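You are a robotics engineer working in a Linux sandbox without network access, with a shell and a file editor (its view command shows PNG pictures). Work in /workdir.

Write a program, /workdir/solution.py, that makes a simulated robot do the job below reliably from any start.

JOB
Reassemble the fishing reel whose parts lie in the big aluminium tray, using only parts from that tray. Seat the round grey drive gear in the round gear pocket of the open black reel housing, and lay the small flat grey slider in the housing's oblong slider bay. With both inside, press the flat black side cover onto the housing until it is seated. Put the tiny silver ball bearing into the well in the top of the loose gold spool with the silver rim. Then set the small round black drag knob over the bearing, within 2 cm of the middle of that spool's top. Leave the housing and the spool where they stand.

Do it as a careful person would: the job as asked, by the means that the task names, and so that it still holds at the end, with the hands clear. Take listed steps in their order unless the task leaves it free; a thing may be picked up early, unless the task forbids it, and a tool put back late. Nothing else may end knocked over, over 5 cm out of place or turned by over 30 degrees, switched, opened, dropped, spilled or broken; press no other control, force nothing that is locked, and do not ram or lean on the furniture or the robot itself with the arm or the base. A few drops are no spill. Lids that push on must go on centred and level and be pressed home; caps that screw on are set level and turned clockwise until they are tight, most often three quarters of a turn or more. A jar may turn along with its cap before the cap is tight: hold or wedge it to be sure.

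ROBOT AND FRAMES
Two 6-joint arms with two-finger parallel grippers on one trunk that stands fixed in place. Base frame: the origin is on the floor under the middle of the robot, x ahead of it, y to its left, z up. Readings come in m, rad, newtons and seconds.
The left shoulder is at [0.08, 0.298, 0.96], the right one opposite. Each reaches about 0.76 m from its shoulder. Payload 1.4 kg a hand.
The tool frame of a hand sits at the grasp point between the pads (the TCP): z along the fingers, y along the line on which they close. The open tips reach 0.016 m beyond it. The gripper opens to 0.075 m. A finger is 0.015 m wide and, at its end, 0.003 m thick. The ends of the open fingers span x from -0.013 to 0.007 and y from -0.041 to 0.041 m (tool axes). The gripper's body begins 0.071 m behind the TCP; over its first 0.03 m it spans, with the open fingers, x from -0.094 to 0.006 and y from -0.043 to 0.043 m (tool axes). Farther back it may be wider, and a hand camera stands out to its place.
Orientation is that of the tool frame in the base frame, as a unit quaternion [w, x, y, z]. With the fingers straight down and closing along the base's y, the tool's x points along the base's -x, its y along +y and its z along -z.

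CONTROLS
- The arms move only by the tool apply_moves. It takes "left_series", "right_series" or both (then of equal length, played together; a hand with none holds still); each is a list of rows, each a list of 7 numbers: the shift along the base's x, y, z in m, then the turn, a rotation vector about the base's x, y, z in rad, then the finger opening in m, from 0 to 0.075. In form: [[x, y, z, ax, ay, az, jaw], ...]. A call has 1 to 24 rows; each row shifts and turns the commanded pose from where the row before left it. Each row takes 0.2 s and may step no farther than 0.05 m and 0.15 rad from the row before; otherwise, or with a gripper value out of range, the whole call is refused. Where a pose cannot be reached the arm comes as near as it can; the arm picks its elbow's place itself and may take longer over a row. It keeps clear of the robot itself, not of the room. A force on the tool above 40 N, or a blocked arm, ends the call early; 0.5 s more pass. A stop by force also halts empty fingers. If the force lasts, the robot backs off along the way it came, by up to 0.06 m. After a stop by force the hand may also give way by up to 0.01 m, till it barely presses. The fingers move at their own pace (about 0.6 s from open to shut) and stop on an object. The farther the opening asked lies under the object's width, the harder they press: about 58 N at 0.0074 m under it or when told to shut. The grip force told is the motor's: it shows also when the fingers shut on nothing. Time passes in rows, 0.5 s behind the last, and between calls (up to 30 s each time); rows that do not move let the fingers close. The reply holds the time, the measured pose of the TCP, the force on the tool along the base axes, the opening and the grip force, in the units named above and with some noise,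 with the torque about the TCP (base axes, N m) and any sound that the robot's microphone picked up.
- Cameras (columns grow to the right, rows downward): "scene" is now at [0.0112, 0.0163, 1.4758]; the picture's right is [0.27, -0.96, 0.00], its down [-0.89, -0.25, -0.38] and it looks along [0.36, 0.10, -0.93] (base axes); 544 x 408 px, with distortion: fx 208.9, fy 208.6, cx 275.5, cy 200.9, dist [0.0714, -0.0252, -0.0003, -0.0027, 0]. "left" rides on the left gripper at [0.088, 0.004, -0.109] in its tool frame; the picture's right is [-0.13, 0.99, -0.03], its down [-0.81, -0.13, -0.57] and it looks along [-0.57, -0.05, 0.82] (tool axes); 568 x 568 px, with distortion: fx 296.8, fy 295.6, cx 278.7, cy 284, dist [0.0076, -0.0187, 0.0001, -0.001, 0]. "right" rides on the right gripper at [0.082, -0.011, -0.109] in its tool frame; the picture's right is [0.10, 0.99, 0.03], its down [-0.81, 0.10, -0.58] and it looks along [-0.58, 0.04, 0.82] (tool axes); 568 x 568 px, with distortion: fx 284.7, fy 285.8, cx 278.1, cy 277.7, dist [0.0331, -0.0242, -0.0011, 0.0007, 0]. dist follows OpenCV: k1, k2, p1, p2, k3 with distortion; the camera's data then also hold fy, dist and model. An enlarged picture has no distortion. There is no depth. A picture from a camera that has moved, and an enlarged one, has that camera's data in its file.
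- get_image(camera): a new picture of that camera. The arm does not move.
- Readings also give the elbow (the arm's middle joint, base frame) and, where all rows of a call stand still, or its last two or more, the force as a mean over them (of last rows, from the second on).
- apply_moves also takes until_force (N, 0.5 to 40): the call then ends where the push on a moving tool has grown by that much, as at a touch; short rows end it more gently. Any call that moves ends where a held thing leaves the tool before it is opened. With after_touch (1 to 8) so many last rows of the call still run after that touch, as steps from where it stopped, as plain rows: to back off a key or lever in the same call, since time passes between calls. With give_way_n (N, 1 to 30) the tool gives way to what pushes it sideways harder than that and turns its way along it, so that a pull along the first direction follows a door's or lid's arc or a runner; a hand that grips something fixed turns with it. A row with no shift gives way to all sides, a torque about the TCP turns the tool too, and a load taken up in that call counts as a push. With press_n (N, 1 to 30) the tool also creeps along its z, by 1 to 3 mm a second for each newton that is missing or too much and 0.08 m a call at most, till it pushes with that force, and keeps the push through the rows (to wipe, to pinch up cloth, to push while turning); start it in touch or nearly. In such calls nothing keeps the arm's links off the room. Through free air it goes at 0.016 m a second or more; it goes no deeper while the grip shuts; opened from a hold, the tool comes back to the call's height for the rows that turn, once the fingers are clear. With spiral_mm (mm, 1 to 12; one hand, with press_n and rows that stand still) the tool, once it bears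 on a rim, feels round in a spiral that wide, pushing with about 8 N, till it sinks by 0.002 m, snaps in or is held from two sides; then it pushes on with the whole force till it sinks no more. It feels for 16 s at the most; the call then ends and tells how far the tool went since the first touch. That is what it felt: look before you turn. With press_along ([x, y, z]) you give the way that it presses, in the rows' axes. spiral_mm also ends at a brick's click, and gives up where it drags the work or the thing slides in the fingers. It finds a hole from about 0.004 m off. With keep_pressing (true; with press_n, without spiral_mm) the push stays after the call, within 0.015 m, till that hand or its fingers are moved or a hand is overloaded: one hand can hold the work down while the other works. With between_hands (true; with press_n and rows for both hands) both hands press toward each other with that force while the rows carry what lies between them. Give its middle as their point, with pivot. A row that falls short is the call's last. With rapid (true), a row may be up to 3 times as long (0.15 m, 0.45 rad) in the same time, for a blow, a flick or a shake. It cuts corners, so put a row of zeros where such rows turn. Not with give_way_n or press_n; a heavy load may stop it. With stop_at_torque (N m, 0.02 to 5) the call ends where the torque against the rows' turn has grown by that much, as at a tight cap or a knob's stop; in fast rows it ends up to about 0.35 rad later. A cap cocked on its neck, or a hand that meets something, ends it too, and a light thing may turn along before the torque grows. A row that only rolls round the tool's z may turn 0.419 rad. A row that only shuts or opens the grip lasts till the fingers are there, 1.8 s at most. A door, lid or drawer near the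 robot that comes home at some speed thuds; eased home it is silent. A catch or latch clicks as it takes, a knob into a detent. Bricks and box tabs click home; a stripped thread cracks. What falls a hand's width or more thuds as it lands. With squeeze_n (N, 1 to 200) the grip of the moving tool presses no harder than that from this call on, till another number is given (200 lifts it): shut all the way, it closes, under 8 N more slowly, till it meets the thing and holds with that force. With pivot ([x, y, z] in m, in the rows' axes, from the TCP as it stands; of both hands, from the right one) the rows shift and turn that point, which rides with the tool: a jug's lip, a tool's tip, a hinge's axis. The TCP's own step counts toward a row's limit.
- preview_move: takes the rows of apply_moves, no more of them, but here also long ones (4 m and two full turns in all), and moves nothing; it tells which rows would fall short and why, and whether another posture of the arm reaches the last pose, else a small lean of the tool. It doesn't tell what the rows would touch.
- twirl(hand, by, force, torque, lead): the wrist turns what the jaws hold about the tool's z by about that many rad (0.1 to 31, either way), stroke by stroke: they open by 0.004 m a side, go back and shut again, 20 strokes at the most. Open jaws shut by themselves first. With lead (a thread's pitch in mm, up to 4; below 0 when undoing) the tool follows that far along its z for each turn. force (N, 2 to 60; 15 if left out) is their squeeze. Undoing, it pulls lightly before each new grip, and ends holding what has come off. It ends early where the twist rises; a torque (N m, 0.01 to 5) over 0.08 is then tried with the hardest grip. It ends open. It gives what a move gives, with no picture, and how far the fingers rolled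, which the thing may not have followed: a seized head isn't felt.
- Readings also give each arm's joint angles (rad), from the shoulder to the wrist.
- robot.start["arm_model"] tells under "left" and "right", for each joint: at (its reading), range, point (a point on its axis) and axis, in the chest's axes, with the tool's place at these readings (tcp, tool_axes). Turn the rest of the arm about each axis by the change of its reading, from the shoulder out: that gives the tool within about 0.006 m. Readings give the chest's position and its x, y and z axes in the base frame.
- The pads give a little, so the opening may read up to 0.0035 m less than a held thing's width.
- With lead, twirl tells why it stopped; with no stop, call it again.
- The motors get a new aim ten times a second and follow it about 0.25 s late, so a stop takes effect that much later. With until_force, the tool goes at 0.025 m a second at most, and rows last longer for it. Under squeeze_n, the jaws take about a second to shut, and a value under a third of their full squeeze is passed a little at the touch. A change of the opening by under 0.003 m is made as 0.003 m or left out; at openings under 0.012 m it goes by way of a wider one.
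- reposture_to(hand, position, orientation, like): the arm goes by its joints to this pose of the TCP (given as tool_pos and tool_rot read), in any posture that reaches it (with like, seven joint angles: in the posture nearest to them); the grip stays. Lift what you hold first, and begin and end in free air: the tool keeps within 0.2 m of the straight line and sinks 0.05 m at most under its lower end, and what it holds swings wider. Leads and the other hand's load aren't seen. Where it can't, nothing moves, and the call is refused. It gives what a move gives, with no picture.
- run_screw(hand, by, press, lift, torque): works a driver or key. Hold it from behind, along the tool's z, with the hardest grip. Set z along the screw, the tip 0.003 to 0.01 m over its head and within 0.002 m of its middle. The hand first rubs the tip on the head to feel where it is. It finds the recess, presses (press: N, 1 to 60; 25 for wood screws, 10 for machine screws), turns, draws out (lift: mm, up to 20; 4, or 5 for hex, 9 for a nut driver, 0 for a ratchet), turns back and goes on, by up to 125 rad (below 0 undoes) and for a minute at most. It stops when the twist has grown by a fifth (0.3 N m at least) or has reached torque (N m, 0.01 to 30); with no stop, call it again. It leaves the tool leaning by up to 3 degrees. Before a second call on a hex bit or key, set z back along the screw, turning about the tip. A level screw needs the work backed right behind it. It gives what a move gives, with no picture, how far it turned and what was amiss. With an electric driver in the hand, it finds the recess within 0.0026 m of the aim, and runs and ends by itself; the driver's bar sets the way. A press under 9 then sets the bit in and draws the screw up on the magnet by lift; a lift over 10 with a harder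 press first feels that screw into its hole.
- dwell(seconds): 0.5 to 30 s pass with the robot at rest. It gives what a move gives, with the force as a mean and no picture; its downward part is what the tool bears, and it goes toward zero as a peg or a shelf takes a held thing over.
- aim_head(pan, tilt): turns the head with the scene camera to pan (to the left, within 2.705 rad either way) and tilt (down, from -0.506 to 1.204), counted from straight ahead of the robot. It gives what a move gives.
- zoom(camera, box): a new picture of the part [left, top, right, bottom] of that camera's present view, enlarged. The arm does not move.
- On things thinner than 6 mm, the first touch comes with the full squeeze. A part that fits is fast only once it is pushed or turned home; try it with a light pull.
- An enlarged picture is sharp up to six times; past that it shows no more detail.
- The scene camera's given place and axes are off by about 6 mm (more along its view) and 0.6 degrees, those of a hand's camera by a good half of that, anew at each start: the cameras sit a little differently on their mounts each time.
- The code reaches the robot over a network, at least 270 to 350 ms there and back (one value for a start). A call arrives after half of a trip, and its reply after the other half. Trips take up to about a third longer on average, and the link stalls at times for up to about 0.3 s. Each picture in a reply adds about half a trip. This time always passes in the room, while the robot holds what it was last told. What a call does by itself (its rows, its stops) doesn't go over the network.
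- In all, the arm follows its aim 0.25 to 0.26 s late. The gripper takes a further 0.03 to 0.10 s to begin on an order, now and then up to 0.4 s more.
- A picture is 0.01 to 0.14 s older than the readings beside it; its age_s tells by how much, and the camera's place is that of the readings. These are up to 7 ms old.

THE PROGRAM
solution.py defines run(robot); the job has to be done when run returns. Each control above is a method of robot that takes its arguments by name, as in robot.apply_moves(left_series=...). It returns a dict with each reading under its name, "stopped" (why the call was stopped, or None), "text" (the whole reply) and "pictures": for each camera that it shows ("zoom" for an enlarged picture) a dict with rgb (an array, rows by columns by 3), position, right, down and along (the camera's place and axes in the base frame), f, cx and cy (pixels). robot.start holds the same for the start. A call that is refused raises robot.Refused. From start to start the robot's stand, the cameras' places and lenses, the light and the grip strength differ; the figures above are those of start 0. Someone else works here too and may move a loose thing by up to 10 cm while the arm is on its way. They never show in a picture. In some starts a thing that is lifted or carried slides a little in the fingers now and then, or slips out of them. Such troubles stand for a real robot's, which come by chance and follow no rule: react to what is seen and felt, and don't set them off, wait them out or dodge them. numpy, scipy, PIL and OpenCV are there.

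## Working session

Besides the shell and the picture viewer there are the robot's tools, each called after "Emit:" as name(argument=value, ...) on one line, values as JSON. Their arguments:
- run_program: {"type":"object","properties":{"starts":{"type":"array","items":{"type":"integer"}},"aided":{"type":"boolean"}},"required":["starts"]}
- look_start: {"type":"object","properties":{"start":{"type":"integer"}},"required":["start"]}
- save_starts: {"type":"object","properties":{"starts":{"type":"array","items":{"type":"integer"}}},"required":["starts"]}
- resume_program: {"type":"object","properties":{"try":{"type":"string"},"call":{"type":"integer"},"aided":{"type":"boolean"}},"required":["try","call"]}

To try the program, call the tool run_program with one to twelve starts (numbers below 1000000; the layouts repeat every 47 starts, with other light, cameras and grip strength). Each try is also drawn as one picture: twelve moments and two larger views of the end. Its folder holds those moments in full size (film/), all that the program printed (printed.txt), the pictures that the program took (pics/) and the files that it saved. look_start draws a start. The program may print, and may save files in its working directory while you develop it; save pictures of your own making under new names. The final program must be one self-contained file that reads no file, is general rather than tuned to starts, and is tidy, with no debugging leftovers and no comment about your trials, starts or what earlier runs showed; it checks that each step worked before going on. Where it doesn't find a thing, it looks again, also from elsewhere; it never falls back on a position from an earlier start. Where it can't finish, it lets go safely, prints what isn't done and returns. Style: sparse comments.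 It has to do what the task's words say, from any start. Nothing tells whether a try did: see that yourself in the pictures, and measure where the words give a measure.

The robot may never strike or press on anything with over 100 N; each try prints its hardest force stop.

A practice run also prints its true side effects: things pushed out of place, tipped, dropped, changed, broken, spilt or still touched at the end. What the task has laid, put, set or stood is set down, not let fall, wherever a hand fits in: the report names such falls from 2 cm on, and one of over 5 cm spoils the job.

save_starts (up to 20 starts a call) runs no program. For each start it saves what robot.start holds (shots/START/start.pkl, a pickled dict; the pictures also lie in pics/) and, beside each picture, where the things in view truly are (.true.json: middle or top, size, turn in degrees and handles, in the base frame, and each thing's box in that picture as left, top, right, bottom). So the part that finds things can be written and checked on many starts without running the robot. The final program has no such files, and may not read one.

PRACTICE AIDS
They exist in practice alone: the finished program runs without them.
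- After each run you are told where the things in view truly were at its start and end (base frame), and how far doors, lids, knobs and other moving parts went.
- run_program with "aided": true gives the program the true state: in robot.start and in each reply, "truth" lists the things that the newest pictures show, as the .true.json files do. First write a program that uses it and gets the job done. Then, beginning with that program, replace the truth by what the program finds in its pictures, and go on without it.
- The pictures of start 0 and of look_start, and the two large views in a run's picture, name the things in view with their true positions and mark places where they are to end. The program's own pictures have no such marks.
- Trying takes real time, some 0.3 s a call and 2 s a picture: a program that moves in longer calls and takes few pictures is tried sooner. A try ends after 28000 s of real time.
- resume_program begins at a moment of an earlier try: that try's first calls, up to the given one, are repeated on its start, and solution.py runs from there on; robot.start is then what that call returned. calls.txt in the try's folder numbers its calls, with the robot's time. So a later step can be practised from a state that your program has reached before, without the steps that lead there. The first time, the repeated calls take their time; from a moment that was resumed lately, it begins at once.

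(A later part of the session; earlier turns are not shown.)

```bash
cd /workdir && python3 -c "
import pickle,numpy as np
np.set_printoptions(precision=3,suppress=True,linewidth=200)
D=[pickle.load(open(f'shots/{s}/start.pkl','rb')) for s in range(50)]
for k in ('left_tool_pos','right_tool_pos','left_tool_rot','right_tool_rot','head pan, tilt'):
    a=np.array([d[k] for d in D]); print(k,a.min(0),a.max(0))
print(D[0]['arm_model']['left']); print({k:v for k,v in D[0]['pictures']['scene'].items() if k!='rgb'})
print(np.array([[d['pictures'][c]['f'] for c in ('scene','left','right')] for d in D]).T.round())
"
mkdir -p src; cat > src/a_head.py <<'EOF'
"""Reassemble the fishing reel in the aluminium tray.

Lengths are millimetres and poses are 4 x 4 matrices. Edge models of the parts are fitted to the
pictures, and one Kalman filter tracks the parts together with the errors of arms and cameras.
"""
import itertools

import cv2
import numpy as np
from scipy.linalg import block_diag
from scipy.spatial import ConvexHull
from scipy.spatial.transform import Rotation

DEG = np.pi / 180
SIDES = ("left", "right")


class Setback(Exception):
    """A step did not work and may be tried again."""


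# ---------------------------------------------------------------- poses

def pose(place=(0, 0, 0), turn=(0, 0, 0)):
    T = np.eye(4)
    T[:3, :3] = cv2.Rodrigues(np.array(turn, float))[0]
    T[:3, 3] = place
    return T


def flat(x, y, z=0.0, yaw=0.0):
    return pose((x, y, z), (0, 0, yaw))


def raised(T, height):
    return pose((0, 0, height)) @ T


def inv(T):
    return np.linalg.inv(T)


def apply(T, points):
    return np.asarray(points) @ T[:3, :3].T + T[:3, 3]


def turn_of(T):
    return Rotation.from_matrix(T[:3, :3]).as_rotvec()


def yaw_of(T):
    return np.arctan2(T[1, 0], T[0, 0])


def tilt_of(T):
    return np.arccos(np.clip(T[2, 2], -1, 1))


def difference(A, B):
    """Shift and rotation vector that take B to A."""
    return np.r_[A[:3, 3] - B[:3, 3], turn_of(A @ inv(B))]


def stepped(T, step):
    moved = pose(turn=step[3:]) @ T
    moved[:3, 3] = T[:3, 3] + step[:3]
    return moved


def wrap(angle):
    return (angle + np.pi) % (2 * np.pi) - np.pi


def norm(v):
    return np.linalg.norm(v, axis=-1)


def unit(v):
    return v / np.maximum(norm(v), 1e-9)[..., None]


def hand_pose(heading, lean):
    """Fingers down, closing level across the heading, tips leaning out along it."""
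    return flat(0, 0, 0, heading) @ pose(turn=(0, np.pi - lean, 0))
EOF
cat > src/c_arm.py <<'EOF'
# ---------------------------------------------------------------- arms

class Arm:
    """Moves one arm in the coordinates of its own readings, allowing for joint friction."""

    JOINTS = [0, 1, 3, 4, 5, 6]
    FINE = [0, 1, 3]

    def __init__(self, robot, side):
        self.robot, self.side = robot, side
        model = robot.start["arm_model"][side]
        chest = np.array(robot.start["chest position"])
        self.zero = np.array(model["at"])[self.JOINTS]
        self.limits = np.array(model["range"])[self.JOINTS]
        self.pivots = (np.array(model["point"])[self.JOINTS] + chest) * 1000
        self.axes = unit(np.array(model["axis"])[self.JOINTS])
        self.tool = pose((model["tcp"] + chest) * 1000, turn_of(np.array(model["tool_axes"]).T))
        self.sag = np.zeros(6)
        self.drag = np.array([3.0, 14, 11, 10, 4, 6]) / 1000
        self.kick = np.full((6, 2), 1.3)
        self.read(robot.start)
        self.aim, self.jaw = self.pose, min(self.gap, 75)

    def read(self, reply):
        w, x, y, z = reply[self.side + "_tool_rot"]
        place = np.array(reply[self.side + "_tool_pos"]) * 1000
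        self.pose = pose(place, Rotation.from_quat([x, y, z, w]).as_rotvec())
        self.joints = self.solve(self.pose, np.array(reply[self.side + "_joint angles"])[self.JOINTS])[0]
        self.gap = reply[self.side + "_finger_gap"] * 1000
        self.force = np.array(reply[self.side + "_wrist_force"])

    def forward(self, joints):
        """The tool's pose and its Jacobian (shift, turn)."""
        T, axes, pivots = np.eye(4), [], []
        for axis, pivot, angle in zip(self.axes, self.pivots, joints - self.zero):
            axes.append(T[:3, :3] @ axis)
            pivots.append(apply(T, pivot))
            link = pose(turn=axis * angle)
            link[:3, 3] = pivot - link[:3, :3] @ pivot
            T = T @ link
        T = T @ self.tool
        return T, np.c_[np.cross(axes, T[:3, 3] - np.array(pivots)), axes].T

    def bearing(self, place):
        dx, dy = place[:2] - self.pivots[0, :2]
        return np.arctan2(dy, dx)

    def solve(self, target, joints=None):
        """Joint angles for a pose, and how far they stay from their limits (negative: out of reach)."""
        if joints is None:
            bearing, up = self.bearing(target[:3, 3]), self.axes[0, 2]
            roll = wrap(bearing - np.arctan2(-target[0, 1], target[1, 1]))
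            joints = np.array([up * bearing, 0.8, 1.2, 1.1, np.pi / 2, up * roll])
        for _ in range(30):
            T, J = self.forward(joints)
            error = difference(target, T)
            if np.abs(error).max() < 1e-4:
                return joints, min((joints - self.limits[:, 0]).min(), (self.limits[:, 1] - joints).min(),
                                   joints[2] - 0.35)
            step = np.linalg.lstsq(J, error, rcond=None)[0]
            joints = joints + step * min(1, 0.4 / np.abs(step).max())
            joints[2] = max(joints[2], 0.27)
        return joints, -1.0

    def play(self, poses, **options):
        rows, aims = [], []
        for target in poses:
            step = difference(target, aims[-1] if aims else self.aim)
            n = int(max(norm(step[:3]) / 45, norm(step[3:]) / 0.14)) + 1
            rows += [np.r_[step[:3] / n / 1000, step[3:] / n, self.jaw / 1000].tolist()] * n
            aims += [stepped(target, -step * i / n) for i in reversed(range(n))]
        for i in range(0, len(rows), 24):
            reply = self.robot.apply_moves(**{self.side + "_series": rows[i:i + 24]}, **options)
            self.read(reply)
            self.aim = aims[i:i + 24][-1]
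            if reply["stopped"] or "press_n" in options:
                self.aim = self.pose
                break
        return reply

    def play_joints(self, path, **options):
        return self.play([self.forward(joints)[0] for joints in path], **options)

    def glide(self, target, pace=6.0):
        """Go straight to a pose, each joint led by the lag that its friction asks for."""
        step = difference(target, self.pose)
        n = int(max(norm(step[:3]), norm(step[3:]) * 250) / pace) + 2
        path = [self.joints]
        for share in np.sin(np.linspace(0, np.pi / 2, n + 1)[1:]):
            path.append(self.solve(stepped(self.pose, step * share), path[-1])[0])
        way, led = np.zeros(6), []
        for before, joints in zip(path, path[1:]):
            way = np.clip(way + (joints - before) / (0.3 * self.drag), -1, 1)
            led.append(joints + self.sag + way * self.drag)
        reply = self.play_joints(led + led[-1:])
        miss = np.clip(path[-1] - self.joints, -0.02, 0.02) * (np.abs(self.joints - path[0]) > self.drag)
        return reply, miss * (np.abs(way) == 1), way

    def go(self, target, pace=6.0):
        reply, miss, way = self.glide(target, pace)
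        if reply["stopped"]:
            raise Setback(f"the {self.side} arm was stopped: {reply['stopped']}")
        self.sag += 0.35 * miss
        self.drag = np.clip(self.drag + 0.15 * miss * way, 0.001, 0.04)

    def settle(self, place, level=0.5, height=1.0, tries=25):
        """Tap the stuck joints with short pulses until the tool is at the place."""
        limit = np.array([level, height, level]) * 0.7
        for count in range(tries):
            error = place - self.pose[:3, 3]
            if norm(error[:2]) <= level and abs(error[2]) <= height:
                return count
            J = self.forward(self.joints)[1][:3, self.FINE]
            wanted = np.linalg.solve(J, error)
            active = np.abs(wanted) * norm(J.T) > limit
            if not active.any():
                active = np.arange(3) == np.argmax(np.abs(wanted) * norm(J.T) / limit)
            slot = self.FINE, (wanted > 0).astype(int)
            pulse = np.zeros(6)
            pulse[self.FINE] = active * (wanted + np.sign(wanted) * self.kick[slot] * self.drag[self.FINE])
            rest, before = self.joints + self.sag, self.pose[:3, 3]
            self.play_joints([rest + k * pulse for k in self.PULSE])
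            share = np.linalg.solve(J, self.pose[:3, 3] - before) / np.where(active, wanted, 1)
            self.kick[slot] += active * 0.2 * np.clip(0.8 - share, -1, 0.8)
        return tries

    PULSE = (1, 0)
EOF
cat > dev/t_settle.py <<'EOF'
np.set_printoptions(precision=2,suppress=True,linewidth=200)
def run(robot):
    a=Arm(robot,'left'); rng=np.random.default_rng(0)
    T=pose((490,80,860))@hand_pose(-25*DEG,18*DEG); M=flat(0,0,0,-27*DEG)[:3,:3]
    a.go(raised(T,100),25); a.go(T,15)
    for fine,pul in (([0,1,3],(1,0)),([4,1,3],(1,0)),([0,1,3],(-.3,1,-.3,0)),([4,1,3],(-.3,1,-.3,0))):
        a.FINE=fine; a.PULSE=pul; E=[];N=[]
        for i in range(7):
            a.go(pose(rng.uniform(-5,5,3)+[0,0,15])@T); t=pose(rng.uniform(-1,1,3))@T; a.go(t); E.append((a.pose-t)[:3,3]@M); N.append(a.settle(t[:3,3],0.3,0.8))
        print(fine,pul,'go',np.mean(E,0),np.std(E,0),'N',N,'kick',a.kick[fine].ravel(),'sag',a.sag*1000,'drag',a.drag*1000)
EOF
cat src/a_head.py src/c_arm.py dev/t_settle.py > solution.py
```

```text
left_tool_pos [0.281 0.085 0.941] [0.394 0.319 1.027]
right_tool_pos [ 0.254 -0.541  0.937] [ 0.377 -0.051  1.018]
left_tool_rot [-0.007 -0.003  1.    -0.006] [0.006 0.005 1.    0.005]
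right_tool_rot [-0.005 -0.002  1.    -0.009] [0.005 0.003 1.    0.004]
head pan, tilt [-0.473  0.831] [0.469 1.201]
{'at': [0.08674, -0.00942, 0.0, 1.64567, 1.50238, 1.579, 0.08709], 'range': [[-2.58309, 3.01942], [-1.53589, 2.05949], [0.0, 0.0], [0.03491, 3.05433], [-1.53589, 1.53589], [0.03491, 3.10669], [-2.05949, 2.05949]], 'point': [[0.06, 0.3, -0.0409], [0.0799, 0.2982, 0.0], [0.0799, 0.2982, 0.0], [0.0774, 0.2985, 0.264], [0.3249, 0.277, 0.3079], [0.3645, 0.2735, 0.234], [0.3253, 0.2772, 0.1986]], 'axis': [[0.0, 0.0, -1.0], [0.0866, 0.9962, 0.0], [0.0, 0.0, 0.0], [0.0866, 0.9962, 0.0], [0.0866, 0.9962, 0.0], [0.9962, -0.0866, 0.0031], [-0.0038, -0.0079, 1.0]], 'slides': [False, False, False, False, False, False, False], 'tcp': [0.2818, 0.2782, 0.0674], 'tool_axes': [[-1.0, -0.0005, -0.0038], [-0.0005, 1.0, 0.0079], [0.0038, 0.0079, -1.0]]}
{'position': array([0.011, 0.016, 1.476]), 'right': array([ 0.273, -0.962,  0.   ]), 'down': array([-0.89 , -0.252, -0.379]), 'along': array([ 0.365,  0.103, -0.925]), 'f': 208.9, 'cx': 275.5, 'cy': 200.9, 'fy': 208.6, 'dist': array([ 0.071, -0.025, -0.   , -0.003,  0.   ]), 'model': 'radial', 'age_s': 0.044}
[[209. 210. 254. 226. 247. 276. 221. 226. 228. 210. 268. 289. 256. 219. 223. 221. 260. 214. 229. 213. 287. 248. 285. 200. 254. 258. 266. 249. 234. 206. 220. 285. 223. 224. 260. 226. 272. 244. 233.
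  242. 232. 274. 272. 224. 288. 232. 256. 244. 235. 282.]
 [297. 293. 250. 287. 291. 280. 290. 258. 228. 277. 287. 286. 298. 236. 254. 278. 259. 291. 296. 278. 250. 283. 285. 238. 264. 280. 278. 282. 283. 223. 292. 239. 308. 256. 293. 298. 231. 244. 283.
  247. 261. 252. 283. 301. 247. 277. 257. 238. 278. 247.]
 [285. 241. 266. 257. 293. 252. 253. 292. 275. 275. 226. 244. 280. 236. 234. 255. 260. 239. 282. 248. 280. 233. 302. 298. 309. 293. 252. 264. 236. 281. 278. 278. 282. 302. 298. 283. 263. 279. 278.
  273. 256. 262. 268. 322. 232. 285. 273. 256. 295. 283.]]
```

Emit:
run_program(starts=[6,1], aided=true)

```text
start 6: the program ran to its end; ended at 1158 s after 632 calls; force stops 0; side effects: none; picture: runs/013_start6/film.png
truly, at the start (base frame, m): main drive gear middle [0.565, -0.131, 0.777], turned -29.0 degrees; gear pocket top [0.56, 0.029, 0.771], turned -121.0 degrees; oscillation slider middle [0.567, -0.018, 0.773], turned -68.0 degrees; slider bay top [0.57, 0.044, 0.776], turned -121.0 degrees; open reel housing middle [0.536, 0.026, 0.777], turned -121.0 degrees; large ball bearing middle [0.389, -0.026, 0.771], turned -71.0 degrees; gold spool well top [0.406, 0.1, 0.792], turned -95.0 degrees; loose drag knob middle [0.457, 0.019, 0.774], turned 103.0 degrees; gold spool middle [0.406, 0.1, 0.785], turned -95.0 degrees; reel side cover middle [0.405, 0.024, 0.773], turned -95.0 degrees; folded used tissue middle [0.487, 0.087, 0.771], its own corners [[0.483, 0.121, 0.769], [0.481, 0.12, 0.769], [0.48, 0.12, 0.77], [0.484, 0.12, 0.77]], 29% lying open; green handled pliers handle middle [0.382, -0.379, 0.771], turned to 0.0 degrees (shut 0.0, open 32.0); greasy tissue shred middle [0.375, -0.06, 0.772], turned -135.0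 degrees; green handled pliers middle [0.393, -0.37, 0.771], turned 171.0 degrees; greasy tissue shred middle [0.436, -0.045, 0.772], turned -177.0 degrees; aluminium work tray middle [0.466, -0.03, 0.779], turned -95.0 degrees
truly, at the end (base frame, m): main drive gear middle [0.565, -0.131, 0.777], turned -29.0 degrees; gear pocket top [0.56, 0.029, 0.771], turned -121.0 degrees; oscillation slider middle [0.567, -0.018, 0.773], turned -68.0 degrees; slider bay top [0.57, 0.044, 0.776], turned -121.0 degrees; open reel housing middle [0.536, 0.026, 0.777], turned -121.0 degrees; large ball bearing middle [0.389, -0.026, 0.771], turned -71.0 degrees; gold spool well top [0.406, 0.1, 0.792], turned -95.0 degrees; loose drag knob middle [0.457, 0.019, 0.774], turned 103.0 degrees; gold spool middle [0.406, 0.1, 0.785], turned -95.0 degrees; folded used tissue middle [0.487, 0.087, 0.771], its own corners [[0.483, 0.121, 0.769], [0.481, 0.12, 0.769], [0.48, 0.12, 0.77], [0.484, 0.12, 0.77]], 29% lying open; large cross screwdriver bit middle [0.575, 0.101, 0.772], turned 179.0 degrees; medium flat screwdriver bit middle [0.57, 0.126, 0.772], turned 134.0 degrees; bit extension middle [0.589, 0.099, 0.773], turned -93.0 degrees; greasy tissue shred middle [0.535, -0.033, 0.771], turned -163.0 degrees; yellow lined reel crank middle [0.574, 0.172, 0.78], turned to 0.0 degrees (shut 0.0, open 360.0); aluminium work tray middle [0.466, -0.03, 0.779], turned -95.0 degrees
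truly, parts that move: green handled pliers handle turns from 0 (shut) to 32 (open) degrees: 0 at the start, 0 to 0 on the way, 0 at the end; yellow lined reel crank turns from 0 (shut) to 360 (open) degrees: 0 at the start, 0 to 0 on the way, 0 at the end
[0, 1, 3] (1, 0) go [-0.14  0.11 -0.28] [0.64 0.7  1.17] N [17, 25, 3, 22, 3, 25, 25] kick [2.81 4.68 1.29 1.5  1.36 3.09] sag [-0.89 -5.24  5.02 -4.79  1.1   0.01] drag [ 3.31 14.22 10.06  8.51  4.75  6.4 ]
[4, 1, 3] (1, 0) go [-0.43 -0.25 -0.12] [0.91 1.02 1.18] N [20, 25, 17, 11, 25, 2, 17] kick [2.12 3.05 1.37 1.31 2.17 2.3 ] sag [ 1.12 -6.04  3.43 -2.82  2.62  1.97] drag [ 3.06 14.89  7.46  7.51  6.12  5.95]
[0, 1, 3] (-0.3, 1, -0.3, 0) go [0.59 0.06 0.31] [0.82 0.74 1.28] N [12, 25, 25, 25, 25, 25, 25] kick [21.28  3.88  0.1   1.6  15.81 11.38] sag [-0.35 -4.41  1.49  0.39  0.03  1.88] drag [ 4.37 14.8   8.12  8.67  4.61  4.94]
[4, 1, 3] (-0.3, 1, -0.3, 0) go [-0.12 -0.48 -0.26] [0.67 0.82 1.06] N [25, 25, 25, 25, 25, 25, 25] kick [11.3   9.77  1.46  1.58 35.44 19.09] sag [-0.76 -4.64  4.21 -4.78 -0.11  1.37] drag [ 4.6  11.51  7.57 10.68  4.21  4.79]

start 1: the program ran to its end; ended at 1143 s after 595 calls; force stops 0; side effects: none; picture: runs/013_start1/film.png
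truly, at the start (base frame, m): main drive gear middle [0.585, -0.085, 0.762], turned -57.0 degrees; gear pocket top [0.56, 0.073, 0.756], turned -114.0 degrees; oscillation slider middle [0.574, 0.027, 0.758], turned -100.0 degrees; slider bay top [0.569, 0.089, 0.761], turned -114.0 degrees; open reel housing middle [0.538, 0.068, 0.762], turned -114.0 degrees; large ball bearing middle [0.394, -0.003, 0.756], turned -84.0 degrees; gold spool well top [0.399, 0.126, 0.777], turned -88.0 degrees; loose drag knob middle [0.458, 0.055, 0.759], turned 129.0 degrees; gold spool middle [0.399, 0.126, 0.77], turned -88.0 degrees; green handled pliers handle middle [0.42, -0.363, 0.756], turned to 0.0 degrees (shut 0.0, open 32.0); green handled pliers middle [0.429, -0.352, 0.756], turned -179.0 degrees; small blue pliers handle middle [0.455, -0.314, 0.755], turned to 0.0 degrees (shut 0.0, open 32.0); reel side cover middle [0.408, 0.05, 0.758], turned -88.0 degrees; small blue pliers middle [0.465, -0.305, 0.755], turned 171.0 degrees; stubby screwdriver middle [0.428, -0.249, 0.763], turned -174.0 degrees; folded used tissue middle [0.481, 0.123, 0.756], its own corners [[0.474, 0.155, 0.754], [0.471, 0.154, 0.754], [0.471, 0.154, 0.755], [0.474, 0.155, 0.755]], 29% lying open
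truly, at the end (base frame, m): main drive gear middle [0.585, -0.085, 0.762], turned -57.0 degrees; gear pocket top [0.56, 0.073, 0.756], turned -114.0 degrees; oscillation slider middle [0.574, 0.027, 0.758], turned -100.0 degrees; slider bay top [0.569, 0.089, 0.761], turned -114.0 degrees; open reel housing middle [0.538, 0.068, 0.762], turned -114.0 degrees; large ball bearing middle [0.394, -0.003, 0.756], turned -84.0 degrees; gold spool well top [0.399, 0.126, 0.777], turned -88.0 degrees; loose drag knob middle [0.458, 0.055, 0.759], turned 129.0 degrees; gold spool middle [0.399, 0.126, 0.77], turned -88.0 degrees; folded used tissue middle [0.481, 0.123, 0.756], its own corners [[0.474, 0.155, 0.754], [0.471, 0.154, 0.754], [0.471, 0.154, 0.755], [0.474, 0.155, 0.755]], 29% lying open; reel side cover middle [0.408, 0.05, 0.758], turned -88.0 degrees; aluminium work tray middle [0.474, 0.003, 0.764], turned -88.0 degrees; greasy tissue shred middle [0.482, 0.0, 0.755], turned 165.0 degrees; greasy tissue shred middle [0.446, -0.015, 0.757], turned -171.0 degrees; sandpaper strip middle [0.527, 0.009, 0.754], turned 166.0 degrees; large cross screwdriver bit middle [0.567, 0.146, 0.757], turned -174.0 degrees
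truly, parts that move: green handled pliers handle turns from 0 (shut) to 32 (open) degrees: 0 at the start, 0 to 0 on the way, 0 at the end; small blue pliers handle turns from 0 (shut) to 32 (open) degrees: 0 at the start, 0 to 0 on the way, 0 at the end; yellow lined reel crank turns from 0 (shut) to 360 (open) degrees: 0 at the start, 0 to 0 on the way, 0 at the end; multitool handle turns from 42 (shut) to 0 (open) degrees: 0 at the start, 0 to 0 on the way, 0 at the end
[0, 1, 3] (1, 0) go [0.27 0.41 1.53] [0.74 0.55 1.57] N [12, 25, 13, 25, 25, 3, 4] kick [3.11 3.41 1.73 1.37 3.53 1.87] sag [ 0.52  0.78 -5.37  3.45  1.33  1.02] drag [ 2.77 13.48  5.84  5.22  3.43  4.9 ]
[4, 1, 3] (1, 0) go [0.22 0.08 0.84] [1.02 0.53 1.43] N [14, 20, 5, 4, 25, 4, 8] kick [2.61 2.53 1.06 1.27 3.24 5.3 ] sag [ 0.03 -2.61 -4.23  2.65  1.25 -0.62] drag [ 3.45 16.41  8.6   4.2   4.84  4.24]
[0, 1, 3] (-0.3, 1, -0.3, 0) go [-0.8   0.78 -1.34] [1.29 0.52 1.08] N [25, 25, 25, 25, 25, 25, 25] kick [ 3.11 30.66  1.27  1.24  7.42 26.47] sag [ 1.12 -7.34  7.17 -2.21  4.08  0.11] drag [ 3.92 11.88  8.59  5.82  3.54  4.75]
[4, 1, 3] (-0.3, 1, -0.3, 0) go [-0.38  0.32  0.19] [0.78 0.69 1.23] N [25, 25, 25, 25, 25, 25, 25] kick [22.24  2.32  0.56  0.3  34.96 26.07] sag [ 3.08 -4.11  5.09 -3.19  4.46  2.91] drag [ 3.68 13.1   5.66  5.24  2.96  5.46]
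```

```bash
cd /workdir && python3 - <<'EOF'
s=open('src/c_arm.py').read()
s=s[:s.index("    def settle")]
s=s.replace("    FINE = [0, 1, 3]\n","").replace("        self.kick = np.full((6, 2), 1.3)\n","")
s=s.replace('''        w, x, y, z = reply[self.side + "_tool_rot"]
        place = np.array(reply[self.side + "_tool_pos"]) * 1000
        self.pose = pose(place, Rotation.from_quat([x, y, z, w]).as_rotvec())
        self.joints = self.solve(self.pose, np.array(reply[self.side + "_joint angles"])[self.JOINTS])[0]
''','''        w, x, y, z = reply[self.side + "_tool_rot"]
        told = pose(np.array(reply[self.side + "_tool_pos"]) * 1000, Rotation.from_quat([x, y, z, w]).as_rotvec())
        joints = np.array(reply[self.side + "_joint angles"])[self.JOINTS]
        T, J = self.forward(joints)
        noise = np.diag([150.0 ** 2] * 3 + [4.0] * 3)
        self.joints = joints + J.T @ np.linalg.solve(J @ J.T + noise, difference(told, T))
        self.pose = self.forward(self.joints)[0]
''')
s+='''    def swing(self, target):
        """Go to a pose by the joints, through free air."""
        end = self.solve(target)[0]
        n = int(np.abs(end - self.joints).max() / 0.08) + 2
        shares = (1 - np.cos(np.linspace(0, np.pi, n + 1)[1:])) / 2
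        self.play_joints([self.joints + self.sag + (end - self.joints) * share for share in shares])

    def drawn_in(self, bearing):
        return flat(*self.pivots[0, :2], self.pivots[1, 2] + 50, bearing) @ pose((240, 0, 0)) @ hand_pose(0, 0)
'''
open('src/c_arm.py','w').write(s)
EOF
cat > dev/rec.py <<'EOF'
import pickle,time,numpy as np
class Rec:
    """Records every call and reply."""
    def __init__(s,robot):
        s._r=robot; s.start=robot.start; s.Refused=robot.Refused; s.f=open('rec.pkl','wb'); s.T={}; s.n=0; s.note('start',{},robot.start)
    def note(s,name,k,r):
        t=r.get('truth') or []
        if isinstance(t,dict): t=t.get('things',[])
        for x in t: s.T[x['name']]=x
        pickle.dump((name,k,dict(r)),s.f); s.f.flush(); s.last=r
    def __getattr__(s,name):
        def f(**k):
            r=getattr(s._r,name)(**k); s.n+=1; s.note(name,k,r); return r
        return f
    def at(s,n): t=s.T[n]; return np.array(t.get('centre',t.get('top')))*1000
def load(path):
    out=[];f=open(path+'/rec.pkl','rb')
    while True:
        try: out.append(pickle.load(f))
        except Exception: return out
EOF
cat > dev/t_data.py <<'EOF'
import sys; sys.path.insert(0,'/workdir/dev')
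from rec import Rec
def run(robot):
    robot=Rec(robot); A={s:Arm(robot,s) for s in SIDES}
    for s,a in A.items():
        a.swing(a.drawn_in(a.bearing(a.pose[:3,3]))); a.swing(a.drawn_in((10 if s=='left' else -10)*DEG))
    robot.aim_head(pan=0.0,tilt=1.05)
    P=robot.get_image(camera='scene')['pictures']['scene']
    def zoom(cam,P,X,k):
        d=X/1000-P['position']; h,w=P['rgb'].shape[:2]; u=P['cx']+P['f']*(d@P['right'])/(d@P['along']); v=P['cy']+P['f']*(d@P['down'])/(d@P['along'])
        u=np.clip(u,w/k/2,w-w/k/2); v=np.clip(v,h/k/2,h-h/k/2)
        robot.zoom(camera=cam,box=[int(u-w/k/2),int(v-h/k/2),int(u+w/k/2),int(v+h/k/2)])
    c=robot.at('aluminium work tray')
    zoom('scene',P,np.array([420,0,760.]),2)
    for dx in (-60,60):
        for dy in (-85,85): zoom('scene',P,c+[dx,dy,0],6)
    for s,a in A.items():
        b=a.bearing(c); a.swing(a.drawn_in(b))
        a.jaw=50; a.swing(pose(c+[30,0,110])@hand_pose(b,-5*DEG))
        P=robot.get_image(camera=s)['pictures'][s]
        zoom(s,P,apply(a.pose,[6,0,8]),3)
        zoom(s,P,robot.at('open reel housing')+[20,-50,0],2.2); zoom(s,P,robot.at('reel side cover')+[10,0,0],2)
        a.swing(a.drawn_in(b)); a.swing(a.drawn_in((10 if s=='left' else -10)*DEG))
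EOF
cat src/a_head.py src/c_arm.py dev/t_data.py > solution.py; df -h /workdir | tail -1
```

```text
/dev/vda        252G  1.9G   80G   3% /
```

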